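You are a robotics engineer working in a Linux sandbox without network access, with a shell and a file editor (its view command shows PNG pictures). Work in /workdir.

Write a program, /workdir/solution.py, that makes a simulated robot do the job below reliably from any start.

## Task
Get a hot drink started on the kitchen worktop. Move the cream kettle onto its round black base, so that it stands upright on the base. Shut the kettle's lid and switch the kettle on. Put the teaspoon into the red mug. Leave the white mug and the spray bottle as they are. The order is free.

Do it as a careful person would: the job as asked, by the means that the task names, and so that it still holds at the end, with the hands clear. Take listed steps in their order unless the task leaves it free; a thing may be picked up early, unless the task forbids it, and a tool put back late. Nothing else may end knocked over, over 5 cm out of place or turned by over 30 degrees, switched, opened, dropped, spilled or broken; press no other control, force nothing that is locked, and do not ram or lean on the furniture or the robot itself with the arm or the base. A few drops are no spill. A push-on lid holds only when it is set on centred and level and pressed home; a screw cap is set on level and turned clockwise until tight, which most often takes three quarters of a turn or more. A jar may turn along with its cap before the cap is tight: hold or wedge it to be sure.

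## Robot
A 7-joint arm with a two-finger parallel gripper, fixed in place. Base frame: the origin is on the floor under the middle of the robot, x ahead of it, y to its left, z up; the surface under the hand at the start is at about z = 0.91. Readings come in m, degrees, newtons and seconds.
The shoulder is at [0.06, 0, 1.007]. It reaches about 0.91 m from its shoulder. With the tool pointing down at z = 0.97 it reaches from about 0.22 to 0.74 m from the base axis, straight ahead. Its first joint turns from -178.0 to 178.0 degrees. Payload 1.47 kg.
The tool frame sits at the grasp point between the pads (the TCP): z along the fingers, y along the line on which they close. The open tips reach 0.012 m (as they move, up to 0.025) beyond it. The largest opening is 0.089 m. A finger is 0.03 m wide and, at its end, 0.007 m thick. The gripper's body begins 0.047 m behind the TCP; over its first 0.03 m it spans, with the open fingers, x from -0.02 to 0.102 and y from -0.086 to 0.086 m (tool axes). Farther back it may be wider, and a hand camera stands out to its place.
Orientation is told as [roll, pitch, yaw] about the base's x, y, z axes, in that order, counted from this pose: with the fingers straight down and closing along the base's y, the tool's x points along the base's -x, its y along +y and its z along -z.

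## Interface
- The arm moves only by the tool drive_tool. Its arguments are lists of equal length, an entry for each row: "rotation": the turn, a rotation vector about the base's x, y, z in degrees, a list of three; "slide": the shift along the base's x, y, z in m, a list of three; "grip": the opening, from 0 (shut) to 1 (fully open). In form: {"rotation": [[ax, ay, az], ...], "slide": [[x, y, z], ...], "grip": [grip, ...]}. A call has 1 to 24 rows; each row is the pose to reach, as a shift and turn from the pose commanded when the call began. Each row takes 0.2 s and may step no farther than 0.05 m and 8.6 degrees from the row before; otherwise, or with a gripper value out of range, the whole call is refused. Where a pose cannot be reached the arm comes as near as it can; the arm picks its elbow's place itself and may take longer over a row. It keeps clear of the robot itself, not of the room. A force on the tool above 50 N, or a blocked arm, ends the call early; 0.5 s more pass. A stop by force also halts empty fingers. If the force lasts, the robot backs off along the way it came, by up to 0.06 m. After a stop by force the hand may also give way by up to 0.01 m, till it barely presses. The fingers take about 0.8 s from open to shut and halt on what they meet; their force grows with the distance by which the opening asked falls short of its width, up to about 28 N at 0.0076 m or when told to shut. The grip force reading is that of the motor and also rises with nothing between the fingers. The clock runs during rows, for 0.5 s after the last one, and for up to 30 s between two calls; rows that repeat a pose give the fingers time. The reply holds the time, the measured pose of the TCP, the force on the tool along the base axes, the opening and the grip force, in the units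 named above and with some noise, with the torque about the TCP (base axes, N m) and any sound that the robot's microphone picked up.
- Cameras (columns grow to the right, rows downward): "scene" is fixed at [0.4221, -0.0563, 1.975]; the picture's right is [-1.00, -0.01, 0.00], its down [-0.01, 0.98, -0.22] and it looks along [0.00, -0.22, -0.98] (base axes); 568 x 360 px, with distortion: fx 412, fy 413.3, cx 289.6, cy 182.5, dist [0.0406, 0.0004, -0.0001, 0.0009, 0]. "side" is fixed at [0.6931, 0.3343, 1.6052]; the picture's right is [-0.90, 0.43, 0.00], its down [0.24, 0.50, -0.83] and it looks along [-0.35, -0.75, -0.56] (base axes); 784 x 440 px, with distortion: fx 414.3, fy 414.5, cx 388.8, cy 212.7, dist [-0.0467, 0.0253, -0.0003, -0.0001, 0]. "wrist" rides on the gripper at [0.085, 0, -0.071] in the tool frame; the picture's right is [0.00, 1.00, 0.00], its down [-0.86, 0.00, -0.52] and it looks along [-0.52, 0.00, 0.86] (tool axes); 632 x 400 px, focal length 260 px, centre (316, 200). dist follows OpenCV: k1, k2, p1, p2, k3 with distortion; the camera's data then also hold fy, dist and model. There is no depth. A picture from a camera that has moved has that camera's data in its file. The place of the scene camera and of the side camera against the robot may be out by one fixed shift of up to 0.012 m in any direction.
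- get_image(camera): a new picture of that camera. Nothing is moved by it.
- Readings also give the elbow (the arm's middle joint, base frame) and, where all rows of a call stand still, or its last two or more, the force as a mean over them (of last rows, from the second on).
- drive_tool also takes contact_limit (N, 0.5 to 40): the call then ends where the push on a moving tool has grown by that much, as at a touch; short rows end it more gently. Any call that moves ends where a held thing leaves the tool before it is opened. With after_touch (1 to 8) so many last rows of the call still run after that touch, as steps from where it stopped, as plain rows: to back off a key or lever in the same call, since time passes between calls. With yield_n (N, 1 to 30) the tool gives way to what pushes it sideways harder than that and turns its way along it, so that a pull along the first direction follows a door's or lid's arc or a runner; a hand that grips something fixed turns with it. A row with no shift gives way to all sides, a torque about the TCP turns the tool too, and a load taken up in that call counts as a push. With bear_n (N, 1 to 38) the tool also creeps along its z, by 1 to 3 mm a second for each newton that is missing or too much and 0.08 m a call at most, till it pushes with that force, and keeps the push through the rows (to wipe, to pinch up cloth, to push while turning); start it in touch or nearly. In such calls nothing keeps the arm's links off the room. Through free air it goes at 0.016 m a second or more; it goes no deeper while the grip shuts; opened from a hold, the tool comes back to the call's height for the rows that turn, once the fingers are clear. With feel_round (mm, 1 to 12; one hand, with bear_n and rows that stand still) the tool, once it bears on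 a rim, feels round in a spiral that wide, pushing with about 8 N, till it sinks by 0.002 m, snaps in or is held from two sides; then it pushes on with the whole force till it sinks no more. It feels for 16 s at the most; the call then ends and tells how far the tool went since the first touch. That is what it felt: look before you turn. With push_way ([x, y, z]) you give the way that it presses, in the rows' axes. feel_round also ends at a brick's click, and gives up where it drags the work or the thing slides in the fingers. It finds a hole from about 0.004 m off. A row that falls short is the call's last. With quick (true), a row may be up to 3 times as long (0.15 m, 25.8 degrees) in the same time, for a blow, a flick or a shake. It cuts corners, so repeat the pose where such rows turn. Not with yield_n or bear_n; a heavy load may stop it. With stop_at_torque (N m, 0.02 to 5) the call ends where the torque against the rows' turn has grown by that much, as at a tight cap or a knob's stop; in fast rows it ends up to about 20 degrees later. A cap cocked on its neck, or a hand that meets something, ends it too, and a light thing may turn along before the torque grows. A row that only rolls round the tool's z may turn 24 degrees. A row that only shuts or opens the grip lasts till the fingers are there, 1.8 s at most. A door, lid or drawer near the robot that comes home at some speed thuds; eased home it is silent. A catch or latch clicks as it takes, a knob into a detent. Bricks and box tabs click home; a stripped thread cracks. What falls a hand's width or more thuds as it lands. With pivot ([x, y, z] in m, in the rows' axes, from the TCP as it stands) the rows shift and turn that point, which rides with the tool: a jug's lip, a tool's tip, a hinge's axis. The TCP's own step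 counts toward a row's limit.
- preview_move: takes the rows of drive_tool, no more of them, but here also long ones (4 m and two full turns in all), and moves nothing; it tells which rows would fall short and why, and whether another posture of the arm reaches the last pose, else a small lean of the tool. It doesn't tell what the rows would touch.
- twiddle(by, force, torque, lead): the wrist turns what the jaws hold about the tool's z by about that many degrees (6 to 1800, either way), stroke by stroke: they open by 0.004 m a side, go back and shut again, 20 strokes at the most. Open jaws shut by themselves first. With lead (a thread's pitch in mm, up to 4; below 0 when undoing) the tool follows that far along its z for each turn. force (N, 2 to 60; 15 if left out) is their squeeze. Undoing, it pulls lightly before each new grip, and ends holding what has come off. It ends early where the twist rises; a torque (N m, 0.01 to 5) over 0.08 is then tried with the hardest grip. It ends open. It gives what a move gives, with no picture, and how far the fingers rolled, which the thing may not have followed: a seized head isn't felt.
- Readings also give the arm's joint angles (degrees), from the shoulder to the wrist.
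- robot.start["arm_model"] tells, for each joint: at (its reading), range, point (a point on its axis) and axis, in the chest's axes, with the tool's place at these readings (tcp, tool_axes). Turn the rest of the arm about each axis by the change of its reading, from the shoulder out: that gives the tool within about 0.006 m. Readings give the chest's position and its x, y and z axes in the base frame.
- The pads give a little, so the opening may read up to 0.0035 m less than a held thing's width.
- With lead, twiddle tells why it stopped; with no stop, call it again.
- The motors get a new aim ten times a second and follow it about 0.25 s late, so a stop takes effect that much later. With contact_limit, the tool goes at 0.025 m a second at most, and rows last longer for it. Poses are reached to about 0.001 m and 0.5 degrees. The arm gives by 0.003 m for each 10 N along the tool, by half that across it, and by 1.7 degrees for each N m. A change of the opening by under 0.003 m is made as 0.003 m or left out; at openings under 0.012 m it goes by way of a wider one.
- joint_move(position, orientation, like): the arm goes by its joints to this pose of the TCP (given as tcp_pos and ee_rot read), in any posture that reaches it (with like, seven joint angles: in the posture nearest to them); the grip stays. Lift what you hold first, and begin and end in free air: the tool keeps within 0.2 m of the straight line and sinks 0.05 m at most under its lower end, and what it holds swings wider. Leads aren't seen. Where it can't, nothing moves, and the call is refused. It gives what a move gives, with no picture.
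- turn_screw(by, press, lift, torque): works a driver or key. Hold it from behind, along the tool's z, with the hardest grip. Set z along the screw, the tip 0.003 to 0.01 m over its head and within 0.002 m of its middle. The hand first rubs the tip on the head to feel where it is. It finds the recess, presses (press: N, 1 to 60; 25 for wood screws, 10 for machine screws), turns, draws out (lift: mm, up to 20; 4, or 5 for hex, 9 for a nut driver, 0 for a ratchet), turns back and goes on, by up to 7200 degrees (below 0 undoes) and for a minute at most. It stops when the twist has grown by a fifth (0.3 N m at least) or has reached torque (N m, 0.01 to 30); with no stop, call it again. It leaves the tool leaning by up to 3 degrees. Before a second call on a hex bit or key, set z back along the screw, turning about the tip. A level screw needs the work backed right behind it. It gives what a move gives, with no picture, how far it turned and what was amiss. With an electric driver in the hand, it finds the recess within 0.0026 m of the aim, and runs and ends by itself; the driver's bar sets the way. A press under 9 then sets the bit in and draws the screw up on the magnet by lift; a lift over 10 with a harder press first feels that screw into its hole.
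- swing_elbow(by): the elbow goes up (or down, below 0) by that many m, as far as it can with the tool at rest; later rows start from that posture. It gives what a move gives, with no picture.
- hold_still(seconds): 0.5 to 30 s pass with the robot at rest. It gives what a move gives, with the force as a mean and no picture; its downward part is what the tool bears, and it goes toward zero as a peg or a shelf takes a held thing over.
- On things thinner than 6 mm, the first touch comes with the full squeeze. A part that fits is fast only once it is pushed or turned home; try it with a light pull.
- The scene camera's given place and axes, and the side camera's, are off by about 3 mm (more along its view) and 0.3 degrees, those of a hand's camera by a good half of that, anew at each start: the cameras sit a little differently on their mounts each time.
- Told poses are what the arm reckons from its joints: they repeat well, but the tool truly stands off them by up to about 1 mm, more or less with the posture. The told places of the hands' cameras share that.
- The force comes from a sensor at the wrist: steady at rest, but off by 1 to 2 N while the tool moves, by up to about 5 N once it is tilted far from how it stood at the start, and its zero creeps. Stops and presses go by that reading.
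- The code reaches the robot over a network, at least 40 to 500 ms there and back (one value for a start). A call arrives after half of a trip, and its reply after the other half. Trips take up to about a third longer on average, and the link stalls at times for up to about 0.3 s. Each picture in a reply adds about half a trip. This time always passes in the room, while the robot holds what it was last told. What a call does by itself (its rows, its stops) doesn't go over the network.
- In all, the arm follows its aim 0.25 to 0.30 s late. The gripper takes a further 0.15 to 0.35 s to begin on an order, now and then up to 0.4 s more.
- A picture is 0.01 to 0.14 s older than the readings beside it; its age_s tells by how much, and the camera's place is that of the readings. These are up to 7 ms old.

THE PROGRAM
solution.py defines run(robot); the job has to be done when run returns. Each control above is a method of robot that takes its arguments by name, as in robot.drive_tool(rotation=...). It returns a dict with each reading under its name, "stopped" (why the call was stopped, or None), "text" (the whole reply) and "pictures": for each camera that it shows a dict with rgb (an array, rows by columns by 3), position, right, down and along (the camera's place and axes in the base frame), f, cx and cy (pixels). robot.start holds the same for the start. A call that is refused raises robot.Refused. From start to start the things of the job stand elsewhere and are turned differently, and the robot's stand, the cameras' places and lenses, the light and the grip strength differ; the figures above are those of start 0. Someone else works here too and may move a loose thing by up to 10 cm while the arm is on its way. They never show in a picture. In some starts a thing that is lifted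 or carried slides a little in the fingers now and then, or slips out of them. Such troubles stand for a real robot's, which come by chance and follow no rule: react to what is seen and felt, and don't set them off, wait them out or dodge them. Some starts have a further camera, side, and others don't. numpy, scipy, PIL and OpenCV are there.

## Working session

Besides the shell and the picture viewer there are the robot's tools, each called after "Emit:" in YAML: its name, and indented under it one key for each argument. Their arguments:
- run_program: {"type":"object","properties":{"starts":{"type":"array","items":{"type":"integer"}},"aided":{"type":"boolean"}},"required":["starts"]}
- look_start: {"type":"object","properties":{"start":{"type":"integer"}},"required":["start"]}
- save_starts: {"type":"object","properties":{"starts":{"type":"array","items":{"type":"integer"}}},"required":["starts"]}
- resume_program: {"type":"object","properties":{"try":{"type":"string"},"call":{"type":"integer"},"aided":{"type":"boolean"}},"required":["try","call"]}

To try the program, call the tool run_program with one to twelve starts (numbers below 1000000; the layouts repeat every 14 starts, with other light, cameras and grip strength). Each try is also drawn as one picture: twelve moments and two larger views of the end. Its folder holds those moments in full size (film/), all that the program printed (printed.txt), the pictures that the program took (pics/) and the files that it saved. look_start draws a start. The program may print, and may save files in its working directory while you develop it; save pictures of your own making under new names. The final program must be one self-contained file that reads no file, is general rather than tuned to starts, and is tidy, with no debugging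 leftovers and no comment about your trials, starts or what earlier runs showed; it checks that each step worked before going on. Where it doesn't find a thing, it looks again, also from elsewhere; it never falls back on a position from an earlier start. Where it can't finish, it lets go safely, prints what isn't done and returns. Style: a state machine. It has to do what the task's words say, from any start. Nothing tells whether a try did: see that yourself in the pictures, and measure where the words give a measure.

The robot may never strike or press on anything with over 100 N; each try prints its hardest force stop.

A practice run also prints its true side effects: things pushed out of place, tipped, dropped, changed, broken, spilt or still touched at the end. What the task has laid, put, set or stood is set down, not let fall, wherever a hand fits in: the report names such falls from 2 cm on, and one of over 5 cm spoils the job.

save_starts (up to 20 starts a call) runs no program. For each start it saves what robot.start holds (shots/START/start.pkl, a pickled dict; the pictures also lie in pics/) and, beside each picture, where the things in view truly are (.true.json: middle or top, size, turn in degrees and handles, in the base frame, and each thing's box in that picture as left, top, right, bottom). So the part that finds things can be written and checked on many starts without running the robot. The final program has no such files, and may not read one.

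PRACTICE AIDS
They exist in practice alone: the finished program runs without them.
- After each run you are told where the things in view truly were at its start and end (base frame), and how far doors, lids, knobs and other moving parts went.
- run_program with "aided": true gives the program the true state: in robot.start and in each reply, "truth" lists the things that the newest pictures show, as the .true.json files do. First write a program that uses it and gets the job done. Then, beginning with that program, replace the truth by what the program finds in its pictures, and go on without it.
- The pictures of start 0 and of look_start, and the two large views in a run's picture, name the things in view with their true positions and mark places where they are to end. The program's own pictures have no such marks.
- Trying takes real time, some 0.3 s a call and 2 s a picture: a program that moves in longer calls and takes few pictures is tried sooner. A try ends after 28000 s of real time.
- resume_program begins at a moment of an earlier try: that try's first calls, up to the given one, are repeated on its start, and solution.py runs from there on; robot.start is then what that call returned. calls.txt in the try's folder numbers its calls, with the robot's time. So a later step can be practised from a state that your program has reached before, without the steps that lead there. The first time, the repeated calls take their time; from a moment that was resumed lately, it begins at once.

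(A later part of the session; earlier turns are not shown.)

Emit:
run_program:
  starts: [133,134,135,136,137,138,139]

```text
start 133: the program ran to its end; ended at 319 s after 165 calls; force stops 0; side effects: none; picture: runs/040_start133/film.png
truly, at the start (base frame, m): kettle middle [0.508, -0.411, 1.008], turned -135.0 degrees; kettle base top [0.205, -0.519, 0.927], turned -110.0 degrees; kettle lid middle [0.493, -0.427, 1.166], turned to 81.9 degrees (shut 0.0, open 82.0); kettle switch middle [0.423, -0.36, 0.932], turned to -0.0 degrees (shut 0.0, open 14.0); teaspoon middle [0.368, -0.117, 0.917], turned -165.0 degrees; mug middle [0.635, -0.252, 0.957], turned -146.0 degrees; tea bag middle [0.319, -0.205, 0.915]; mug middle [0.46, -0.219, 0.957], turned -95.0 degrees
truly, at the end (base frame, m): kettle middle [0.179, -0.538, 1.024], turned -146.0 degrees; kettle lid middle [0.202, -0.523, 1.125], turned to -0.0 degrees (shut 0.0, open 82.0); kettle switch middle [0.106, -0.472, 0.939], turned to 14.0 degrees (shut 0.0, open 14.0); teaspoon middle [0.671, -0.237, 0.981], turned -166.0 degrees; mug middle [0.635, -0.252, 0.957], turned -146.0 degrees; kettle base middle [0.205, -0.519, 0.921], turned -110.0 degrees; microwave door middle [-0.117, -0.765, 0.993], turned to 0.0 degrees (shut 0.0, open 100.0); tea bag middle [0.319, -0.205, 0.915]
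truly, parts that move: kettle lid turns from 0 (shut) to 82 (open) degrees: 81.9 at the start, -0 to 81.9 on the way, -0 at the end; kettle switch turns from 0 (shut) to 14 (open) degrees: -0 at the start, -0 to 14 on the way, 14 at the end; spray bottle trigger turns from 0 (shut) to 20 (open) degrees: -0 at the start, -0 to -0 on the way, -0 at the end; socket switch turns from -7 (shut) to 7 (open) degrees: -7 at the start, -7 to -7 on the way, -7 at the end; second socket switch turns from -7 (shut) to 7 (open) degrees: 7 at the start, 7 to 7 on the way, 7 at the end; top drawer slides from 0 (shut) to 475 (open) mm: 0 at the start, 0 to 0 on the way, 0 at the end; second drawer slides from 0 (shut) to 475 (open) mm: 0 at the start, 0 to 0 on the way, 0 at the end; microwave door turns from 0 (shut) to 100 (open) degrees: 0 at the start, 0 to 0 on the way, 0 at the end
find room
survey
decide
tip lid
press lid
decide
lift kettle
carry kettle
set kettle down
inspect kettle
decide
take spoon
put spoon
inspect mug
decide
press switch
inspect switch
decide
finish

start 134: the program ran to its end; ended at 428 s after 217 calls; force stops 0; side effects: none; picture: runs/040_start134/film.png
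truly, at the start (base frame, m): kettle middle [0.508, -0.411, 1.008], turned -135.0 degrees; kettle base top [0.332, -0.59, 0.927], turned 42.0 degrees; kettle lid middle [0.493, -0.427, 1.166], turned to 81.9 degrees (shut 0.0, open 82.0); kettle switch middle [0.423, -0.36, 0.932], turned to -0.0 degrees (shut 0.0, open 14.0); teaspoon middle [0.494, 0.026, 0.917], turned -105.0 degrees; mug middle [0.669, -0.221, 0.957], turned 75.0 degrees; mug middle [0.46, -0.219, 0.957], turned -95.0 degrees; tea bag middle [0.319, -0.205, 0.915]
truly, at the end (base frame, m): kettle middle [0.266, -0.605, 1.024], turned 171.0 degrees; kettle lid middle [0.293, -0.61, 1.125], turned to -0.0 degrees (shut 0.0, open 82.0); kettle switch middle [0.258, -0.507, 0.939], turned to 14.0 degrees (shut 0.0, open 14.0); teaspoon middle [0.685, -0.235, 0.981], turned -158.0 degrees; mug middle [0.669, -0.221, 0.957], turned 75.0 degrees; kettle base middle [0.295, -0.607, 0.921], turned 43.0 degrees; tea bag middle [0.319, -0.205, 0.915]; top drawer middle [0.352, -0.392, 0.787], slid to 0.0 (shut 0.0, open 0.475); mug middle [0.46, -0.219, 0.957], turned -95.0 degrees; second socket switch middle [0.611, -0.632, 1.167], turned to 7.0 degrees (shut -7.0, open 7.0)
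truly, parts that move: kettle lid turns from 0 (shut) to 82 (open) degrees: 81.9 at the start, -0 to 81.9 on the way, -0 at the end; kettle switch turns from 0 (shut) to 14 (open) degrees: -0 at the start, -0 to 14 on the way, 14 at the end; spray bottle trigger turns from 0 (shut) to 20 (open) degrees: -0 at the start, -0 to -0 on the way, -0 at the end; socket switch turns from -7 (shut) to 7 (open) degrees: -7 at the start, -7 to -7 on the way, -7 at the end; second socket switch turns from -7 (shut) to 7 (open) degrees: 7 at the start, 7 to 7 on the way, 7 at the end; top drawer slides from 0 (shut) to 475 (open) mm: 0 at the start, 0 to 0 on the way, 0 at the end; second drawer slides from 0 (shut) to 475 (open) mm: 0 at the start, 0 to 0 on the way, 0 at the end; microwave door turns from 0 (shut) to 100 (open) degrees: 0 at the start, 0 to 0 on the way, 0 at the end
find room
survey
decide
tip lid
press lid
decide
lift kettle
carry kettle
  trouble: a move was stopped in row 3: the force on the tool changed by as much as was asked
recover
carry kettle
  the kettle does not hang free in the hand
let go
recover
survey
decide
take spoon
  trouble: the fingers missed the spoon
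recover
survey
decide
lift kettle
carry kettle
set kettle down
inspect kettle
decide
take spoon
put spoon
inspect mug
decide
press switch
inspect switch
decide
finish

start 135: the program ran to its end; ended at 232 s after 148 calls; force stops 0; side effects: none; picture: runs/040_start135/film.png
truly, at the start (base frame, m): kettle middle [0.544, -0.376, 1.008], turned -135.0 degrees; kettle base top [0.369, -0.572, 0.927], turned -171.0 degrees; kettle lid middle [0.529, -0.391, 1.166], turned to 81.9 degrees (shut 0.0, open 82.0); kettle switch middle [0.458, -0.324, 0.932], turned to -0.0 degrees (shut 0.0, open 14.0); teaspoon middle [0.616, -0.03, 0.917], turned -59.0 degrees; mug middle [0.677, -0.209, 0.957], turned -130.0 degrees
truly, at the end (base frame, m): kettle middle [0.347, -0.595, 1.024], turned -135.0 degrees; kettle lid middle [0.367, -0.576, 1.125], turned to -0.0 degrees (shut 0.0, open 82.0); kettle switch middle [0.263, -0.544, 0.939], turned to 14.0 degrees (shut 0.0, open 14.0); teaspoon middle [0.708, -0.184, 0.981], turned -150.0 degrees; mug middle [0.677, -0.209, 0.957], turned -130.0 degrees; kettle base middle [0.369, -0.572, 0.921], turned -171.0 degrees; top drawer middle [0.388, -0.357, 0.787], slid to 0.0 (shut 0.0, open 0.475); tea bag middle [0.354, -0.17, 0.915]; microwave door middle [-0.082, -0.73, 0.993], turned to 0.0 degrees (shut 0.0, open 100.0); mug middle [0.495, -0.184, 0.957], turned -95.0 degrees
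truly, parts that move: kettle lid turns from 0 (shut) to 82 (open) degrees: 81.9 at the start, -0 to 81.9 on the way, -0 at the end; kettle switch turns from 0 (shut) to 14 (open) degrees: -0 at the start, -0 to 14 on the way, 14 at the end; spray bottle trigger turns from 0 (shut) to 20 (open) degrees: -0 at the start, -0 to -0 on the way, -0 at the end; top drawer slides from 0 (shut) to 475 (open) mm: 0 at the start, 0 to 0 on the way, 0 at the end; second drawer slides from 0 (shut) to 475 (open) mm: 0 at the start, 0 to 0 on the way, 0 at the end; microwave door turns from 0 (shut) to 100 (open) degrees: 0 at the start, 0 to 0 on the way, 0 at the end; second socket switch turns from -7 (shut) to 7 (open) degrees: 7 at the start, 7 to 7 on the way, 7 at the end; socket switch turns from -7 (shut) to 7 (open) degrees: -7 at the start, -7 to -7 on the way, -7 at the end
find room
survey
decide
tip lid
press lid
decide
lift kettle
carry kettle
set kettle down
inspect kettle
decide
take spoon
put spoon
inspect mug
decide
press switch
inspect switch
decide
finish

start 136: the program ran to its end; ended at 240 s after 153 calls; force stops 0; side effects: none; picture: runs/040_start136/film.png
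truly, at the start (base frame, m): kettle middle [0.417, -0.616, 1.008], turned 144.0 degrees; kettle base top [0.134, -0.46, 0.927], turned 46.0 degrees; kettle lid middle [0.4, -0.604, 1.166], turned to 81.9 degrees (shut 0.0, open 82.0); kettle switch middle [0.455, -0.524, 0.932], turned to -0.0 degrees (shut 0.0, open 14.0); teaspoon middle [0.359, -0.142, 0.917], turned 41.0 degrees; mug middle [0.538, -0.057, 0.957], turned -50.0 degrees; tea bag middle [0.284, -0.241, 0.915]; mug middle [0.424, -0.254, 0.957], turned -95.0 degrees
truly, at the end (base frame, m): kettle middle [0.129, -0.436, 1.024], turned 108.0 degrees; kettle lid middle [0.137, -0.463, 1.125], turned to -0.0 degrees (shut 0.0, open 82.0); kettle switch middle [0.212, -0.385, 0.939], turned to 14.0 degrees (shut 0.0, open 14.0); teaspoon middle [0.537, -0.062, 0.981], turned 120.0 degrees; mug middle [0.538, -0.057, 0.957], turned -50.0 degrees; tea bag middle [0.284, -0.241, 0.915]; mug middle [0.424, -0.254, 0.957], turned -95.0 degrees; kettle base middle [0.135, -0.462, 0.921], turned 45.0 degrees; top drawer middle [0.317, -0.428, 0.787], slid to 0.0 (shut 0.0, open 0.475); spray bottle middle [0.679, -0.396, 1.045], turned -135.0 degrees; spray bottle trigger middle [0.705, -0.37, 1.135], turned to -0.0 degrees (shut 0.0, open 20.0); socket switch middle [0.596, -0.646, 1.167], turned to -7.0 degrees (shut -7.0, open 7.0); second socket switch middle [0.575, -0.667, 1.167], turned to 7.0 degrees (shut -7.0, open 7.0)
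truly, parts that move: kettle lid turns from 0 (shut) to 82 (open) degrees: 81.9 at the start, -0 to 81.9 on the way, -0 at the end; kettle switch turns from 0 (shut) to 14 (open) degrees: -0 at the start, -0 to 14 on the way, 14 at the end; spray bottle trigger turns from 0 (shut) to 20 (open) degrees: -0 at the start, -0 to -0 on the way, -0 at the end; socket switch turns from -7 (shut) to 7 (open) degrees: -7 at the start, -7 to -7 on the way, -7 at the end; second socket switch turns from -7 (shut) to 7 (open) degrees: 7 at the start, 7 to 7 on the way, 7 at the end; top drawer slides from 0 (shut) to 475 (open) mm: 0 at the start, 0 to 0 on the way, 0 at the end; second drawer slides from 0 (shut) to 475 (open) mm: 0 at the start, 0 to 0 on the way, 0 at the end
find room
survey
decide
tip lid
press lid
decide
lift kettle
carry kettle
set kettle down
inspect kettle
decide
take spoon
put spoon
inspect mug
decide
press switch
inspect switch
decide
finish

start 137: the program ran to its end; ended at 339 s after 168 calls; force stops 0; side effects: none; picture: runs/040_start137/film.png
truly, at the start (base frame, m): kettle middle [0.235, -0.82, 1.008], turned -167.0 degrees; kettle base top [0.077, -0.548, 0.927], turned -169.0 degrees; kettle lid middle [0.214, -0.826, 1.166], turned to 81.9 degrees (shut 0.0, open 82.0); kettle switch middle [0.189, -0.732, 0.932], turned to -0.0 degrees (shut 0.0, open 14.0); teaspoon middle [0.596, -0.342, 0.917], turned 78.0 degrees; mug middle [0.626, -0.577, 0.957], turned 155.0 degrees; tea bag middle [0.38, -0.371, 0.915]
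truly, at the end (base frame, m): kettle middle [0.047, -0.544, 1.024], turned 168.0 degrees; kettle lid middle [0.075, -0.55, 1.125], turned to -0.0 degrees (shut 0.0, open 82.0); kettle switch middle [0.044, -0.445, 0.939], turned to 14.0 degrees (shut 0.0, open 14.0); teaspoon middle [0.652, -0.603, 0.981], turned 120.0 degrees; mug middle [0.626, -0.577, 0.957], turned 155.0 degrees; kettle base middle [0.077, -0.548, 0.921], turned -169.0 degrees; tea bag middle [0.38, -0.371, 0.915]; top drawer middle [0.271, -0.527, 0.787], slid to 0.0 (shut 0.0, open 0.475); mug middle [0.47, -0.48, 0.957], turned -140.0 degrees
truly, parts that move: kettle lid turns from 0 (shut) to 82 (open) degrees: 81.9 at the start, -0 to 81.9 on the way, -0 at the end; kettle switch turns from 0 (shut) to 14 (open) degrees: -0 at the start, -0 to 14 on the way, 14 at the end; spray bottle trigger turns from 0 (shut) to 20 (open) degrees: -0 at the start, -0 to -0 on the way, -0 at the end; socket switch turns from -7 (shut) to 7 (open) degrees: -7 at the start, -7 to -7 on the way, -7 at the end; second socket switch turns from -7 (shut) to 7 (open) degrees: 7 at the start, 7 to 7 on the way, 7 at the end; top drawer slides from 0 (shut) to 475 (open) mm: 0 at the start, 0 to 0 on the way, 0 at the end; microwave door turns from 0 (shut) to 100 (open) degrees: 0 at the start, 0 to 0 on the way, 0 at the end; tap spout turns from 0 (shut) to 60 (open) degrees: 0 at the start, 0 to 0 on the way, 0 at the end
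find room
survey
decide
tip lid
press lid
decide
lift kettle
carry kettle
set kettle down
inspect kettle
decide
take spoon
put spoon
inspect mug
decide
press switch
inspect switch
decide
finish

start 138: the program ran to its end; ended at 328 s after 201 calls; force stops 0; side effects: none; picture: runs/040_start138/film.png
truly, at the start (base frame, m): kettle middle [0.671, -0.484, 1.008], turned -119.0 degrees; kettle base top [0.426, -0.631, 0.927], turned -16.0 degrees; kettle lid middle [0.661, -0.503, 1.166], turned to 81.3 degrees (shut 0.0, open 82.0); kettle switch middle [0.575, -0.459, 0.932], turned to 0.0 degrees (shut 0.0, open 14.0); teaspoon middle [0.552, 0.054, 0.917], turned -176.0 degrees; mug middle [0.706, -0.102, 0.957], turned 9.0 degrees; tea bag middle [0.39, -0.135, 0.915]
truly, at the end (base frame, m): kettle middle [0.394, -0.638, 1.024], turned -172.0 degrees; kettle lid middle [0.422, -0.635, 1.125], turned to -0.0 degrees (shut 0.0, open 82.0); kettle switch middle [0.358, -0.547, 0.939], turned to 14.0 degrees (shut 0.0, open 14.0); teaspoon middle [0.7, -0.085, 0.982], turned -118.0 degrees; mug middle [0.706, -0.102, 0.957], turned 9.0 degrees; kettle base middle [0.426, -0.631, 0.921], turned -16.0 degrees; second socket switch middle [0.681, -0.561, 1.167], turned to 7.0 degrees (shut -7.0, open 7.0); top drawer middle [0.423, -0.322, 0.787], slid to 0.0 (shut 0.0, open 0.475); socket switch middle [0.702, -0.54, 1.167], turned to -6.9 degrees (shut -7.0, open 7.0); tea bag middle [0.39, -0.135, 0.915]; microwave door middle [-0.047, -0.694, 0.993], turned to 0.0 degrees (shut 0.0, open 100.0); mug middle [0.53, -0.148, 0.957], turned -95.0 degrees
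truly, parts that move: kettle lid turns from 0 (shut) to 82 (open) degrees: 81.3 at the start, -0 to 81.3 on the way, -0 at the end; kettle switch turns from 0 (shut) to 14 (open) degrees: 0 at the start, 0 to 14 on the way, 14 at the end; socket switch turns from -7 (shut) to 7 (open) degrees: -6.9 at the start, -6.9 to -6.9 on the way, -6.9 at the end; second socket switch turns from -7 (shut) to 7 (open) degrees: 7 at the start, 7 to 7 on the way, 7 at the end; spray bottle trigger turns from 0 (shut) to 20 (open) degrees: -0 at the start, -0 to -0 on the way, -0 at the end; top drawer slides from 0 (shut) to 475 (open) mm: 0 at the start, 0 to 0 on the way, 0 at the end; microwave door turns from 0 (shut) to 100 (open) degrees: 0 at the start, 0 to 0 on the way, 0 at the end; tap spout turns from 0 (shut) to 60 (open) degrees: 0 at the start, 0 to 0 on the way, 0 at the end
find room
survey
decide
tip lid
press lid
decide
lift kettle
carry kettle
set kettle down
inspect kettle
decide
take spoon
  trouble: the fingers missed the spoon
recover
survey
decide
take spoon
put spoon
inspect mug
decide
press switch
inspect switch
decide
finish

start 139: the program ran to its end; ended at 261 s after 158 calls; force stops 0; side effects: none; picture: runs/040_start139/film.png
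truly, at the start (base frame, m): kettle middle [0.601, -0.412, 1.008], turned 147.0 degrees; kettle base top [0.37, -0.641, 0.927], turned 180.0 degrees; kettle lid middle [0.583, -0.4, 1.166], turned to 81.9 degrees (shut 0.0, open 82.0); kettle switch middle [0.634, -0.318, 0.932], turned to -0.0 degrees (shut 0.0, open 14.0); teaspoon middle [0.544, 0.06, 0.917], turned -47.0 degrees; mug middle [0.639, -0.088, 0.957], turned -81.0 degrees
truly, at the end (base frame, m): kettle middle [0.348, -0.629, 1.024], turned 147.0 degrees; kettle lid middle [0.371, -0.644, 1.125], turned to -0.0 degrees (shut 0.0, open 82.0); kettle switch middle [0.38, -0.536, 0.939], turned to 14.0 degrees (shut 0.0, open 14.0); teaspoon middle [0.642, -0.051, 0.98], turned -107.0 degrees; mug middle [0.639, -0.088, 0.957], turned -81.0 degrees; kettle base middle [0.37, -0.642, 0.921], turned 180.0 degrees; second socket switch middle [0.646, -0.596, 1.167], turned to 7.0 degrees (shut -7.0, open 7.0); socket switch middle [0.667, -0.575, 1.167], turned to -7.0 degrees (shut -7.0, open 7.0); top drawer middle [0.388, -0.357, 0.787], slid to 0.0 (shut 0.0, open 0.475); mug middle [0.495, -0.184, 0.957], turned -95.0 degrees; tea bag middle [0.354, -0.17, 0.915]; spray bottle middle [0.75, -0.325, 1.045], turned -135.0 degrees; spray bottle trigger middle [0.776, -0.299, 1.135], turned to -0.0 degrees (shut 0.0, open 20.0)
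truly, parts that move: kettle lid turns from 0 (shut) to 82 (open) degrees: 81.9 at the start, -0 to 81.9 on the way, -0 at the end; kettle switch turns from 0 (shut) to 14 (open) degrees: -0 at the start, -0 to 14 on the way, 14 at the end; spray bottle trigger turns from 0 (shut) to 20 (open) degrees: -0 at the start, -0 to -0 on the way, -0 at the end; socket switch turns from -7 (shut) to 7 (open) degrees: -7 at the start, -7 to -7 on the way, -7 at the end; second socket switch turns from -7 (shut) to 7 (open) degrees: 7 at the start, 7 to 7 on the way, 7 at the end; top drawer slides from 0 (shut) to 475 (open) mm: 0 at the start, 0 to 0 on the way, 0 at the end; second drawer slides from 0 (shut) to 475 (open) mm: 0 at the start, 0 to 0 on the way, 0 at the end; microwave door turns from 0 (shut) to 100 (open) degrees: 0 at the start, 0 to 0 on the way, 0 at the end
find room
survey
decide
tip lid
press lid
decide
lift kettle
carry kettle
set kettle down
inspect kettle
decide
take spoon
put spoon
inspect mug
decide
press switch
inspect switch
decide
finish
```

```bash
cd /workdir && ls && cmp main.py solution.py && wc -l solution.py && ls runs | tail -12 && cat runs/040_start134/printed.txt && cat runs/040_start134/calls.txt | head -120
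```

```text
__pycache__
ag1.pkl
ag2.pkl
arm.py
bad0.pkl
bad1.pkl
build.sh
cams.pkl
dev_aided.py
dev_run.py
dev_solution.py
devlib.py
devtruth.py
e1.py
e2.py
ed.py
exp_grip.py
exp_slide.py
exp_spoon.py
exp_state.py
hand.py
last.sh
lk.py
main.py
main_run035.py
main_run039.py
mont.py
o1.txt
o2.txt
p1_core.py
p2_moves.py
p3a_shapes.py
p3b_view.py
p3c_fit.py
p3d_eyes.py
p4_job.py
p4_old.txt
pics
rep.sh
res.pkl
runs
s1.py
s10.py
s11.py
s12.py
s13.py
s14.py
s15.py
s16.py
s17.py
s18.py
s19.py
s2.py
s20.py
s21.py
s22.py
s23.py
s24.py
s25.py
s26.py
s27.py
s28.py
s29.py
s3.py
s30.py
s31.py
s32.py
s33.py
s34.py
s35.py
s4.py
s40.py
s41.py
s42.py
s43.py
s44.py
s5.py
s6.py
s7.py
s8.py
s9.py
shots
solution.py
start0
summ.py
t1.py
t10.py
t11.py
t12.py
t13.py
t14.py
t15.py
t16.py
t17.py
t18.py
t2.py
t3.py
t4.py
t5.py
t6.py
t7.py
t8.py
t9.py
v
vlib.py
why.py
1868 solution.py
039_start128
039_start129
039_start130
039_start131
039_start132
040_start133
040_start134
040_start135
040_start136
040_start137
040_start138
040_start139
find room
survey
decide
tip lid
press lid
decide
lift kettle
carry kettle
  trouble: a move was stopped in row 3: the force on the tool changed by as much as was asked
recover
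carry kettle
  the kettle does not hang free in the hand
let go
recover
survey
decide
take spoon
  trouble: the fingers missed the spoon
recover
survey
decide
lift kettle
carry kettle
set kettle down
inspect kettle
decide
take spoon
put spoon
inspect mug
decide
press switch
inspect switch
decide
finish
1 0.2 s get_image
2 0.9 s get_image
3 1.5 s get_image
4 29.1 s joint_move
5 30.6 s joint_move
6 31.0 s get_image
7 31.6 s get_image
8 32.2 s get_image
9 36.6 s joint_move
10 38.1 s joint_move
11 39.6 s joint_move
12 39.9 s get_image
13 40.5 s get_image
14 41.1 s get_image
15 46.3 s drive_tool
16 48.1 s joint_move
17 49.5 s joint_move
18 51.0 s joint_move
19 52.4 s joint_move
20 52.8 s get_image
21 53.4 s get_image
22 54.0 s get_image
23 58.2 s drive_tool
24 63.9 s drive_tool
25 65.4 s drive_tool
26 65.8 s get_image
27 66.4 s get_image
28 67.0 s get_image
29 71.1 s joint_move
30 71.5 s get_image
31 72.1 s get_image
32 72.7 s get_image
33 78.2 s drive_tool
34 79.3 s drive_tool
35 80.4 s drive_tool
36 81.5 s drive_tool
37 82.6 s drive_tool
38 83.7 s drive_tool
39 84.8 s drive_tool
40 85.9 s drive_tool
41 87.0 s drive_tool
42 88.9 s drive_tool
43 90.8 s drive_tool
44 94.2 s drive_tool
45 97.8 s joint_move
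46 99.2 s joint_move
47 100.6 s joint_move
48 102.0 s joint_move
49 103.4 s joint_move
50 104.8 s joint_move
51 106.2 s joint_move
52 106.6 s get_image
53 107.1 s get_image
54 107.8 s get_image
55 115.2 s drive_tool
56 116.3 s drive_tool
57 117.7 s hold_still
58 119.6 s drive_tool
59 120.9 s drive_tool
60 123.8 s drive_tool
61 126.7 s drive_tool
62 127.1 s get_image
63 127.7 s get_image
64 128.3 s get_image
65 132.1 s hold_still
66 134.6 s drive_tool
67 137.8 s drive_tool
68 139.9 s drive_tool
69 142.5 s drive_tool
70 142.9 s get_image
71 143.4 s get_image
72 144.0 s get_image
73 148.1 s hold_still
74 151.1 s drive_tool
75 153.8 s drive_tool
76 157.0 s drive_tool
77 159.5 s drive_tool
78 162.1 s joint_move
79 163.6 s joint_move
80 165.0 s joint_move
81 166.4 s joint_move
82 167.8 s joint_move
83 168.2 s get_image
84 168.8 s get_image
85 169.4 s get_image
86 173.8 s joint_move
87 175.3 s joint_move
88 175.7 s get_image
89 176.3 s get_image
90 176.9 s get_image
91 184.8 s drive_tool
92 188.4 s joint_move
93 189.9 s joint_move
94 190.2 s get_image
95 190.8 s get_image
96 191.5 s get_image
97 198.7 s drive_tool
98 200.5 s drive_tool
99 203.8 s drive_tool
100 206.6 s drive_tool
101 208.8 s drive_tool
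102 210.7 s drive_tool
103 214.4 s drive_tool
104 216.9 s drive_tool
105 219.5 s joint_move
106 220.8 s joint_move
107 222.2 s joint_move
108 222.6 s get_image
109 223.1 s get_image
110 223.7 s get_image
111 230.3 s joint_move
112 231.6 s joint_move
113 233.2 s joint_move
114 233.6 s get_image
115 234.2 s get_image
116 234.8 s get_image
117 242.2 s drive_tool
118 245.6 s joint_move
119 247.2 s joint_move
120 249.4 s joint_move
```

```bash
cd /workdir && cat p4_job.py
```

```text
# ---------------------------------------------------------------- driving the robot

class Body:
    """The robot with its latest readings."""

    def __init__(self, robot):
        self.robot = robot
        self.arm = Arm(robot.start)
        self.planner = Planner(self.arm)
        self.opening = FULL_OPENING
        self.clicks, self.slipped = 0, False
        self.read(robot.start)
        self.aim = self.tool

    def read(self, reply):
        axes = Rotation.from_euler("xyz", reply["ee_rot"], degrees=True).as_matrix() * (-1, 1, -1)
        self.tool, self.joints = pose(reply["tcp_pos"], axes), np.array(reply["joint angles"])
        self.width, self.force = reply["gripper_width"], np.array(reply["ft_force"])
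        self.clicks += "click" in reply["text"]
        self.slipped |= "left the tool" in str(reply["stopped"])
        return reply["stopped"]

    def rows(self, poses, **settings):
        """Drive through these poses, a row each. Tells why the rows were stopped, if they were."""
        poses = np.array(poses)
        stopped = self.read(self.robot.drive_tool(
            rotation=np.degrees(turn_between(self.aim, poses)).tolist(),
            slide=(poses[:, :3, 3] - self.aim[:3, 3]).tolist(),
            grip=[self.opening / FULL_OPENING] * len(poses), **settings))
        if not stopped:
            self.aim = poses[-1]
        elif "line" in stopped:
            path = [self.aim, *poses]
            line = np.array([between(a, b, part) for a, b in zip(path, path[1:]) for part in np.linspace(0, 1, 11)])
            self.aim = line[np.argmin(np.linalg.norm(line[:, :3, 3] - self.tool[:3, 3], axis=1))]
        else:
            self.aim = self.tool
        return stopped

    def grip(self, opening):
        if opening != self.opening:
            self.opening, self.slipped = opening, False
            self.rows([self.aim] * 3)

    def weigh(self):
        """The force and the torque on the tool at rest."""
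        reply = self.robot.hold_still(seconds=0.5)
        self.read(reply)
        return np.array([reply["ft_force"], reply["ft_torque"]])

    def glide(self, poses, step=0.03, **settings):
        """Go through the poses on straight lines, starting and ending gently."""
        path = [self.aim]
        for goal in poses:
            begin = path[-1]
            count = steps_needed(begin, goal, step / 20, min(7, 300 * step) / 20)
            path += [between(begin, goal, k / count) for k in range(1, count + 1)]
        for stretch in np.array_split(np.arange(1, len(path)), int(np.ceil(len(path) / 300))):
            part = np.linspace(0, 1, int(np.ceil(len(stretch) / 13)) + 1)[1:]
            eased = np.round((len(stretch) - 1) * part ** 2 * (3 - 2 * part)).astype(int)
            stopped = self.rows([path[k] for k in stretch[eased]], **settings)
            if stopped:
                raise Trouble(f"a move was {stopped.split(';')[0]}")
            if steps_needed(self.tool, self.aim, 0.02, 8) > 1:
                raise Trouble("the arm fell short")

    def haul(self, poses):
        """Carry something heavy through the poses in short stretches, no farther than till it shifts in the fingers."""
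        width, load = self.width, self.force[2]
        for goal in poses:
            begin = self.aim
            count = steps_needed(begin, goal, 0.035, 14)
            for k in range(1, count + 1):
                self.glide([between(begin, goal, k / count)], 0.016, contact_limit=5)
                if abs(self.width - width) > 0.002 or abs(self.force[2] - load) > 4:
                    return

    def touch(self, depth, force, step=0.001):
        """Go down slowly till the push reaches the force. Tells whether it did."""
        count = min(24, int(np.ceil(depth / step)))
        poses = [shifted(self.aim, -depth * k / count * Z) for k in range(1, count + 1)]
        return bool(self.rows(poses, contact_limit=force))

    def bear_down(self, depth, force):
        """Press down bit by bit, by so much at most. Tells whether it clicked, or else bore the force."""
        clicks, free, lowest = self.clicks, self.force[2], self.tool[2, 3] - depth
        for _ in range(28):
            stopped = self.rows([shifted(self.aim, -0.003 * Z)])
            if stopped or self.clicks > clicks or self.force[2] - free > force:
                return True
            if self.tool[2, 3] < lowest:
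                break
        return False

    def follow(self, route):
        """Go through the postures by the joints, in stretches so short that the arm keeps to the plan."""
        for goal in route:
            count = int(np.ceil(np.abs(goal - self.joints).max() / 18))
            for posture in np.linspace(self.joints, goal, count + 1)[1:]:
                tool = self.arm.forward(posture[None])[1][0]
                angles = Rotation.from_matrix(tool[:3, :3] * (-1, 1, -1)).as_euler("xyz", degrees=True)
                try:
                    stopped = self.read(self.robot.joint_move(
                        position=tool[:3, 3].tolist(), orientation=angles.tolist(), like=posture.tolist()))
                    self.aim = self.tool if stopped else tool
                except self.robot.Refused:
                    stopped = self.glide([tool])
                if stopped:
                    raise Trouble(f"a move was stopped: {stopped}")
                planned, reached = self.arm.balls(np.array([posture, self.joints]))[0]
                if np.linalg.norm(planned - reached, axis=1).max() > 0.06:
                    raise Trouble("the arm took another posture")


# ---------------------------------------------------------------- the job

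# What a close look at a thing takes in: points in the thing's frame, and the camera's distances and elevations.
Sight = namedtuple("Sight", "thing points distances elevations skip")
SIGHTS = {
    "kettle": Sight("kettle", np.vstack([(0, 0, 0.2), (0.125, 0, 0.1), ring(0.09, count=6)]),
                    (0.32, 0.42), (30, 55), KETTLE_PARTS),
    "switch": Sight("kettle", at(switch_frame(0), LAMP + ring(0.012, count=4)), (0.24, 0.34), (35, 65), ()),
    "red mug": Sight("red mug", np.vstack([0.13 * Z, ring(0.04, MUG_HEIGHT, 6)]), (0.2, 0.28), (62, 88), ("red mug",)),
    "spoon": Sight("spoon", SPOON_BALLS[::3, :3], (0.24, 0.34), (50, 88), ()),
}

# How a thing was taken: by which plan, the fingers' opening, the wrist's load without it, and the troubles up to then.
Taking = namedtuple("Taking", "plan width unladen troubles")


class Job:
    """The state machine. Each state is a method that returns the next state, or None at the end."""

    TRIES, TROUBLES, GIVE = 8, 16, 0.002

    def __init__(self, robot):
        self.body, self.kitchen = Body(robot), Kitchen()
        self.planner = self.body.planner
        self.eyes = Eyes(self.body, self.kitchen)
        self.lid_latched = self.switched_on = False
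        self.tries = dict.fromkeys(self.goals(), 0)
        self.held = self.grip = self.hang = self.taken = self.way_back = None
        self.troubles = 0

    def run(self):
        state = self.find_room
        while state:
            print(state.__name__.replace("_", " "))
            try:
                state = state()
            except (Trouble, self.body.robot.Refused) as trouble:
                print(f"  trouble: {trouble}")
                self.troubles += 1
                state = self.recover if self.troubles < self.TROUBLES + 4 else self.finish

    # ------------------------------------------------------------ what is to be done

    def goals(self):
        kettle, base = (self.kitchen.places.get(name) for name in ("kettle", "base"))
        seated = kettle is not None and base is not None and apart(kettle, base) < (0.01 if self.switched_on else 0.007)
        return {"shut the lid": self.lid_latched and self.kitchen.lid == LID_SHUT,
                "stand the kettle on its base": seated,
                "put the teaspoon into the red mug": self.kitchen.spoon_in_mug,
                "switch the kettle on": self.switched_on and seated}

    def decide(self):
        """Take the open step that was tried least. The switch waits for the other steps."""
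        steps = (self.press_lid if self.kitchen.lid == LID_SHUT else self.tip_lid, self.lift_kettle,
                 self.take_spoon if "spoon" in self.kitchen.places else self.inspect_mug, self.press_switch)
        done = self.goals()
        waiting = [(self.tries[goal], k, goal) for k, goal in enumerate(done)
                   if not done[goal] and self.tries[goal] < self.TRIES]
        ready = [entry for entry in waiting if entry[1] < 3]
        if not ready and all(list(done.values())[:2]):
            ready = waiting
        if not ready:
            return self.finish
        _, k, goal = min(ready)
        self.tries[goal] += 1
        return steps[k]

    # ------------------------------------------------------------ shared parts of the states

    def travel(self, plans, leg, load=None, accept=None):
        """Go to the beginning of the best plan to which there is a free way."""
        verdicts, searches = {}, 0
        for plan in plans:
            key = plan.poses.tobytes()
            if accept and not verdicts.get(key, True):
                continue
            verdicts[key] = verdicts.get(key) or not accept or accept(plan, 0.0)
            if verdicts[key]:
                route = self.planner.route(self.body.joints, plan.first, leg, load)
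                if route:
                    self.body.follow(route)
                    return
                searches += 1
            if searches > 10:
                break
        raise Trouble("no free way for the arm")

    def reach(self, moves, thing, accept=None):
        """Go to where a move begins, look again, and plan the move anew from there."""
        body = self.body
        for attempt in range(4):
            options, legs = moves()
            if not self.held:
                body.grip(legs[0].opening)
            load = options[0].load if legs[0].laden else None
            self.travel(self.planner.plans(options, legs, body.joints), legs[0], load, accept)
            self.eyes.look(self.held)
            if not (attempt or self.held or thing in self.eyes.confirmed):
                self.inspect(thing)
                continue
            options, legs = moves()
            near = [option._replace(poses=[body.tool] + option.poses) for option in options
                    if steps_needed(body.tool, option.poses[0], 0.04, 14) == 1]
            for plan in self.planner.plans(near, legs[:1] + legs, body.joints, body.joints, self.GIVE)[:4]:
                if not accept or accept(plan, self.GIVE):
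                    self.way_back = [body.tool]
                    return plan
        raise Trouble(f"the {thing} keeps being elsewhere")

    def view(self, points, distances, elevations, skip, stands):
        """Look at the points with the wrist camera, from a place unlike the earlier stands."""
        body = self.body
        body.grip(FULL_OPENING)
        options, legs = viewpoints(self.kitchen, self.planner, points, distances, elevations, skip, stands)
        self.travel(self.planner.plans(options, legs, body.joints), legs[0])
        stands.append((body.tool @ WRIST_CAMERA)[:3, 3])
        self.eyes.look()

    def inspect(self, what, shows=None):
        """Look closely, from up to three places, till the pictures show what is hoped for. Tells whether they did."""
        sight, stands = SIGHTS[what], []
        for _ in range(3):
            self.view(at(self.kitchen.place(sight.thing), sight.points), *sight[2:], stands)
            if shows() if shows else sight.thing in self.eyes.confirmed:
                return True
        return False

    def draw_back(self, poses):
        self.body.glide(poses, 0.02)
        self.way_back = None

    def leave_kettle(self, grip, doubt):
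        """Expect the kettle to stand under the hand that held it with this grip."""
        self.eyes.expect("kettle", self.kitchen.resting(self.body.aim @ np.linalg.inv(grip)), doubt)

    def release(self):
        """Open the fingers and draw them clear of what they held."""
        body, held = self.body, self.held
        if held == "kettle":
            self.leave_kettle(self.grip, spread(0.006, 0.0015, 0.8, 5))
        body.grip(BAR_OPENING if held == "kettle" else SPOON_NARROW)
        self.held, self.way_back = None, out_of_loop(body.aim) if held == "kettle" else [backed(body.aim, 0.05)]
        self.draw_back(self.way_back)

    def press(self, plan, travel):
        """Press a part home that goes down so far. Tells whether the fingers felt it."""
        body = self.body
        body.glide([*plan.poses[1:3], shifted(plan.poses[2], -0.006 * Z)], 0.02, contact_limit=10)
        self.way_back = [plan.poses[2], plan.poses[1]]
        felt = body.bear_down(0.012 + travel, 36)
        body.glide([plan.poses[2]], 0.01)
        self.draw_back([plan.poses[1]])
        return felt

    def watch_kettle(self):
        """See how the held kettle hangs. The grip becomes that with which it will stand level."""
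        tool = self.body.tool
        self.eyes.look_past_kettle(self.hang)
        seen = self.kitchen.place("kettle")
        level = standing(*at(seen, 0.1 * Z)[:2], yaw_of(seen), (tool @ np.linalg.inv(self.grip))[2, 3])
        self.hang, self.grip = np.linalg.inv(seen) @ tool, np.linalg.inv(level) @ tool
        return seen

    def bears(self, kettle):
        """Whether the wrist feels the weight of a kettle that hangs there."""
        force, torque = self.body.weigh() - self.taken.unladen
        weight, lever = -force[2], at(kettle, KETTLE_MIDDLE) - self.body.tool[:3, 3]
        return weight > 0.6 * KETTLE_WEIGHT and np.linalg.norm((torque / weight + np.cross(lever, Z))[:2]) < 0.035

    def carries(self, kitchen, tool, joints, grip, give=0.0):
        """The best way to carry the kettle onto its base after which its switch can be reached."""
        options, legs = kettle_carries(kitchen, tool, grip, shifted(kitchen.place("base"), BASE_FLOOR * Z))
        for plan in self.planner.plans(options, legs, joints, joints, give)[:25]:
            presses = self.planner.plans(*switch_presses(kitchen.with_thing("kettle", plan.note)), plan.last)
            if len(presses) > 25 - 4000 * give:
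                return plan
        return None

    def can_move_kettle(self, kitchen):
        picks = self.planner.plans(*kettle_picks(kitchen), self.body.joints)
        return any(self.carries(kitchen, pick.poses[-1], pick.last, pick.note) for pick in picks[:60:2])

    def leads_into_mug(self, pick, give=0.0):
        return len(self.planner.plans(*spoon_drops(self.kitchen, pick.note), pick.last, give=give)) > 5

    def can_take_spoon(self, kitchen):
        grips = {}
        for pick in self.planner.plans(*spoon_picks(kitchen), self.body.joints):
            grips.setdefault(pick.note.tobytes(), pick)
        return any(map(self.leads_into_mug, grips.values()))

    # ------------------------------------------------------------ states: getting to know the kitchen

    def find_room(self):
        home = self.body.joints
        for turn in (0, 25, 50, -25, -50):
            self.body.follow([home + turn * np.eye(7)[0]])
            if self.eyes.find_room():
                return self.survey
        print("  the worktop is not in sight")
        return self.finish

    def survey(self):
        """Look over the worktop, from ever new places while a thing is missing."""
        kitchen, stands, seen = self.kitchen, [], set()
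        for count, middle in enumerate((0.22, 0.58) * 3):
            spots = [(x, middle + y, z) for x in (0.03, 0.2, 0.37, 0.54) for y in (-0.2, 0, 0.2)
                     for z in (0.01, 0.03 + 0.3 * x)]
            self.view(at(kitchen.room, spots), (0.46, 0.6), (50, 85), (*kitchen.places, "handle", "lid"), stands)
            seen |= self.eyes.confirmed
            if count and not kitchen.missing() and seen >= set(kitchen.places):
                break
        return self.decide

    # ------------------------------------------------------------ states: the lid

    def tip_lid(self):
        body, kitchen = self.body, self.kitchen
        plan = self.reach(lambda: lid_nudges(kitchen), "kettle")
        self.lid_latched = False
        body.glide(plan.poses[1:3], 0.02, contact_limit=6)
        body.glide(plan.poses[3:4], 0.006, contact_limit=6)
        self.draw_back(plan.poses[4:])
        kitchen.lid = LID_SHUT
        self.eyes.look()
        if kitchen.lid != LID_SHUT:
            raise Trouble("the lid stayed open")
        return self.press_lid

    def press_lid(self):
        plan = self.reach(lambda: lid_presses(self.kitchen), "kettle")
        if self.kitchen.lid != LID_SHUT:
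            raise Trouble("the lid is open")
        self.lid_latched = self.press(plan, 0.006)
        if not self.lid_latched:
            raise Trouble("the lid did not catch")
        return self.decide

    # ------------------------------------------------------------ states: the kettle

    def lift_kettle(self):
        body, kitchen = self.body, self.kitchen
        if not self.can_move_kettle(kitchen):
            return self.turn_kettle
        plan = self.reach(lambda: kettle_picks(kitchen), "kettle",
                          lambda pick, give: self.carries(kitchen, pick.poses[-1], pick.last, pick.note, give))
        body.glide([*plan.poses[1:3], backed(plan.poses[3], 0.006)], 0.02, contact_limit=6)
        body.rows([plan.poses[3]], contact_limit=6)
        unladen = body.weigh()
        self.way_back = [plan.poses[3], plan.poses[1]]
        body.grip(BAR_NARROW)
        body.glide([plan.poses[4]], 0.008)
        body.grip(0)
        if not 0.018 < body.width < 0.036:
            body.grip(BAR_OPENING)
            raise Trouble("the fingers missed the handle")
        self.held, self.taken = "kettle", Taking(plan, body.width, unladen, self.troubles)
        self.grip = self.hang = plan.note
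        self.switched_on, self.way_back, kitchen.switch = False, None, 0.0
        body.glide([plan.poses[5]], 0.008)
        return self.carry_kettle

    def carry_kettle(self):
        body, kitchen = self.body, self.kitchen
        for _ in range(10):
            seen = self.watch_kettle()
            if not self.bears(seen):
                print("  the kettle does not hang free in the hand")
                return self.let_go
            kettle = body.aim @ np.linalg.inv(self.grip)
            way = apart(kettle, kitchen.place("base"))
            if way < 0.012:
                return self.set_kettle_down
            if tilt_of(seen) > 5 and way > 0.19 and apart(body.aim, self.taken.plan.poses[5]) > 0.02:
                print("  the kettle has slid in the fingers")
                return self.let_go
            # A kettle that sags pushes the fingers apart. Its foot has to clear the base's rim all the same.
            sag = np.clip(4 * (body.width - self.taken.width - 0.001), 0, 0.035)
            foot = min(kettle[2, 3] - sag, at(seen, ring(0.078))[:, 2].min() + 0.004)
            if foot < TOP + LIFT - 0.003:
                body.glide([shifted(body.aim, (TOP + LIFT - foot) * Z)], 0.008)
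            plan = self.carries(kitchen, body.aim, body.joints, self.grip, 2 * self.GIVE)
            if not plan:
                break
            body.haul(plan.poses[1:3 if way > 0.2 else 4])
        raise Trouble("no way to carry the kettle to its base")

    def set_kettle_down(self):
        body, kitchen = self.body, self.kitchen
        kettle = body.aim @ np.linalg.inv(self.grip)
        seat = standing(*kitchen.place("base")[:2, 3], yaw_of(kettle), TOP + BASE_FLOOR)
        body.glide([shifted(seat, (kettle[2, 3] - seat[2, 3] - 0.008) * Z) @ self.grip], 0.008)
        if not body.touch(body.aim[2, 3] - (seat @ self.grip)[2, 3] + 0.035, 10):
            raise Trouble("the kettle met no base")
        self.hang = self.grip
        if apart(self.watch_kettle(), kitchen.place("base")) > 0.015:
            raise Trouble("the kettle is not over its base")
        self.release()
        return self.inspect_kettle

    def inspect_kettle(self):
        self.inspect("kettle", lambda: {"kettle", "base"} <= self.eyes.confirmed)
        return self.decide

    def turn_kettle(self):
        """Turn the kettle where it stands, so that its handle can be taken."""
        body, kitchen = self.body, self.kitchen
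        for turn in (45, -45, 70, -70, 100, -100):
            after = kitchen.with_thing("kettle", kitchen.place("kettle") @ turned(Z, turn))
            if self.planner.plans(*kettle_turns(kitchen, turn), body.joints) and self.can_move_kettle(after):
                break
        else:
            raise Trouble("the kettle's handle is out of reach")
        plan = self.reach(lambda: kettle_turns(kitchen, turn), "kettle")
        body.glide(plan.poses[1:3], 0.02, contact_limit=6)
        try:
            body.grip(0)
            if not 0.016 < body.width < 0.036:
                raise Trouble("the fingers missed the handle")
            body.glide(plan.poses[3:9], 0.01)
        finally:
            body.grip(BAR_OPENING)
            self.way_back = [backed(body.aim, 0.06)]
            self.leave_kettle(plan.note, spread(0.008, 0.0003, 0.05, 8))
        self.draw_back(self.way_back)
        return self.inspect_kettle

    # ------------------------------------------------------------ states: the teaspoon

    def take_spoon(self):
        body, kitchen = self.body, self.kitchen
        if not self.can_take_spoon(kitchen):
            return self.drag_spoon
        plan = self.reach(lambda: spoon_picks(kitchen), "spoon", self.leads_into_mug)
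        body.glide(plan.poses[1:3], 0.02, contact_limit=6)
        body.glide([shifted(plan.poses[3], 0.005 * Z)], 0.005, contact_limit=4)
        body.touch(0.01, 3, 0.0007)
        body.grip(SPOON_NARROW)
        if abs(body.aim[2, 1]) > 0.08:
            body.touch(0.004, 2, 0.0007)
        body.grip(0)
        if body.width < 0.0025:
            body.grip(SPOON_NARROW)
            raise Trouble("the fingers missed the spoon")
        self.held, self.grip, self.taken = "spoon", plan.note, Taking(plan, body.width, None, self.troubles)
        self.eyes.forget("spoon")
        body.glide([plan.poses[4]], 0.01)
        self.way_back = None
        if abs(body.width - self.taken.width) > 0.0015:
            print("  the spoon shifts in the fingers")
            return self.let_go
        return self.put_spoon

    def drag_spoon(self):
        """Draw the spoon to where there is room to pinch it."""
        body, kitchen = self.body, self.kitchen
        for shift in spoon_shifts(kitchen)[:12]:
            after = kitchen.with_thing("spoon", shifted(kitchen.place("spoon"), shift))
            if len(self.planner.plans(*spoon_drags(kitchen, shift), body.joints)) > 10 and self.can_take_spoon(after):
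                break
        else:
            raise Trouble("the spoon is out of reach")
        plan = self.reach(lambda: spoon_drags(kitchen, shift), "spoon")
        body.glide(plan.poses[1:3], 0.02, contact_limit=6)
        body.touch(0.028, 3)
        down = shifted(body.aim, -0.002 * Z)
        self.way_back = [shifted(plan.poses[5], 0.02 * Z)]
        body.glide([down, shifted(down, shift)], 0.01, contact_limit=15)
        self.eyes.expect("spoon", shifted(kitchen.place("spoon"), shift), spread(0.005, 0.0003, 0.05, 8))
        self.draw_back(plan.poses[5:])
        self.inspect("spoon")
        return self.decide

    def put_spoon(self):
        body, kitchen = self.body, self.kitchen
        plan = self.reach(lambda: spoon_drops(kitchen, self.grip), "red mug")
        mug = kitchen.place("red mug")
        body.glide([plan.poses[1], shifted(plan.poses[2], 0.022 * Z)], 0.01, contact_limit=4)
        body.touch(0.022, 3, 0.002)
        self.eyes.look("spoon")
        if "red mug" not in self.eyes.confirmed or apart(mug, kitchen.place("red mug")) > 0.02:
            raise Trouble("the red mug is not seen round the spoon")
        self.release()
        return self.inspect_mug

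    def inspect_mug(self):
        kitchen, seen = self.kitchen, False
        kitchen.spoon_in_mug = True
        try:
            seen = self.inspect("red mug", self.eyes.rim_broken)
        finally:
            kitchen.spoon_in_mug = seen
        if not seen:
            raise Trouble("the spoon is not seen in the mug")
        return self.decide

    # ------------------------------------------------------------ states: the switch

    def press_switch(self):
        plan = self.reach(lambda: switch_presses(self.kitchen), "kettle")
        if not self.press(plan, 0.012):
            raise Trouble("the fingers missed the switch")
        return self.inspect_switch

    def inspect_switch(self):
        self.kitchen.switch = SWITCH_ON
        self.switched_on = self.inspect("switch", self.eyes.lamp_lit)
        if not self.switched_on:
            self.kitchen.switch = 0.0
            raise Trouble("the kettle's lamp is not lit")
        return self.decide

    # ------------------------------------------------------------ states: after a trouble, and the end

    def recover(self):
        """Draw the hand out. Go on with what it still holds, or else look at everything anew."""
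        body = self.body
        if self.held and (body.slipped or body.width < 0.001):
            print(f"  the {self.held} slipped out")
            if self.held == "kettle":
                self.leave_kettle(self.grip, spread(0.015, 0.0003, 0.05, 12))
            self.held, self.way_back = None, [backed(body.aim, 0.07)]
            if body.width > 0.015:
                body.grip(BAR_OPENING)
        way, self.way_back = self.way_back, None
        if way:
            body.glide(way, 0.02, contact_limit=20)
        if self.held and self.taken and self.troubles < min(self.taken.troubles + 3, self.TROUBLES):
            return self.carry_kettle if self.held == "kettle" else self.put_spoon
        if self.held:
            return self.put_back if self.taken else self.let_go
        if self.troubles >= self.TROUBLES:
            return self.finish
        return self.find_room if self.kitchen.room is None else self.survey

    def put_back(self):
        """Bring what is held to where it was taken from."""
        body, kitchen = self.body, self.kitchen
        pick, self.taken = self.taken.plan, None
        if self.held == "kettle":
            kettle = body.aim @ np.linalg.inv(self.grip)
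            body.glide([shifted(body.aim, max(0.0, TOP + LIFT - kettle[2, 3]) * Z)], 0.008)
            options, legs = kettle_carries(kitchen, body.aim, self.grip, pick.poses[4] @ np.linalg.inv(pick.note))
            for plan in self.planner.plans(options, legs, body.joints, body.joints, 2 * self.GIVE)[:1]:
                body.glide(plan.poses[1:4], 0.016, contact_limit=5)
        else:
            leg = Leg(kitchen.obstacles(), 0.004, laden=True)
            load = balls_at(np.linalg.inv(self.grip), SPOON_BALLS)
            body.follow(self.planner.route(body.joints, pick.last, leg, load) or [])
        return self.let_go

    def let_go(self):
        """Lower what is held till it rests on something, and only then open the fingers."""
        self.taken = None
        for _ in range(8):
            if self.body.touch(0.048, 9 if self.held == "kettle" else 3, 0.002):
                break
        self.release()
        return self.recover

    def finish(self):
        for goal, done in self.goals().items():
            if not done:
                print(f"not done: {goal}")


def run(robot):
    Job(robot).run()
```

```bash
cd /workdir && ls runs/040_start134 runs/040_start134/film && ls runs/040_start134/pics | head -60 && cat mont.py && cat rep.sh last.sh
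```

```text
runs/040_start134:
calls.txt
film
film.png
pics
printed.txt
solution.py

runs/040_start134/film:
00_0s.png
01_46s.png
02_64s.png
03_89s.png
04_124s.png
05_159s.png
06_190s.png
07_251s.png
08_321s.png
09_374s.png
10_404s.png
11_428s.png
000_scene.json
000_scene.png
000_side.json
000_side.png
000_wrist.json
000_wrist.png
001_scene.json
001_scene.png
002_wrist.json
002_wrist.png
003_side.json
003_side.png
007_scene.json
007_scene.png
008_wrist.json
008_wrist.png
009_side.json
009_side.png
014_scene.json
014_scene.png
015_wrist.json
015_wrist.png
016_side.json
016_side.png
024_scene.json
024_scene.png
025_wrist.json
025_wrist.png
026_side.json
026_side.png
032_scene.json
032_scene.png
033_wrist.json
033_wrist.png
034_side.json
034_side.png
037_scene.json
037_scene.png
038_wrist.json
038_wrist.png
039_side.json
039_side.png
065_scene.json
065_scene.png
066_wrist.json
066_wrist.png
067_side.json
067_side.png
077_scene.json
077_scene.png
078_wrist.json
078_wrist.png
079_side.json
079_side.png
087_scene.json
087_scene.png
088_wrist.json
088_wrist.png
089_side.json
089_side.png
import sys,cv2,numpy as np
def mont(files,out,cols=2,w=None,labels=None):
    ims=[cv2.imread(f) if isinstance(f,str) else f for f in files]
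    if w: ims=[cv2.resize(i,(w,int(i.shape[0]*w/i.shape[1])),interpolation=cv2.INTER_AREA if w<i.shape[1] else cv2.INTER_CUBIC) for i in ims]
    H=max(i.shape[0] for i in ims);W=max(i.shape[1] for i in ims)
    rows=-(-len(ims)//cols)
    M=np.zeros((rows*H,cols*W,3),np.uint8)
    for k,i in enumerate(ims):
        i=i.copy()
        if labels: cv2.putText(i,str(labels[k]),(4,16),0,0.55,(0,255,255),2)
        M[k//cols*H:k//cols*H+i.shape[0],k%cols*W:k%cols*W+i.shape[1]]=i
    cv2.imwrite(out,M)
if __name__=='__main__':
    mont(sys.argv[4:],sys.argv[1],int(sys.argv[2]),int(sys.argv[3]) or None,[f.split('/')[-1][:-4] for f in sys.argv[4:]])
export OMP_NUM_THREADS=1; python3 s27.py 0 "$@" > o1.txt 2>&1 & python3 s27.py 1 "$@" > o2.txt 2>&1; wait; sort o1.txt o2.txt
d=$(ls -d runs/* | tail -1); cat $d/printed.txt | cut -c1-260; rm -f v/a.png; python3 mont.py v/a.png ${1:-3} ${2:-560} $(ls $d/pics/*.png | grep -v '/000_') 2>/dev/null
```

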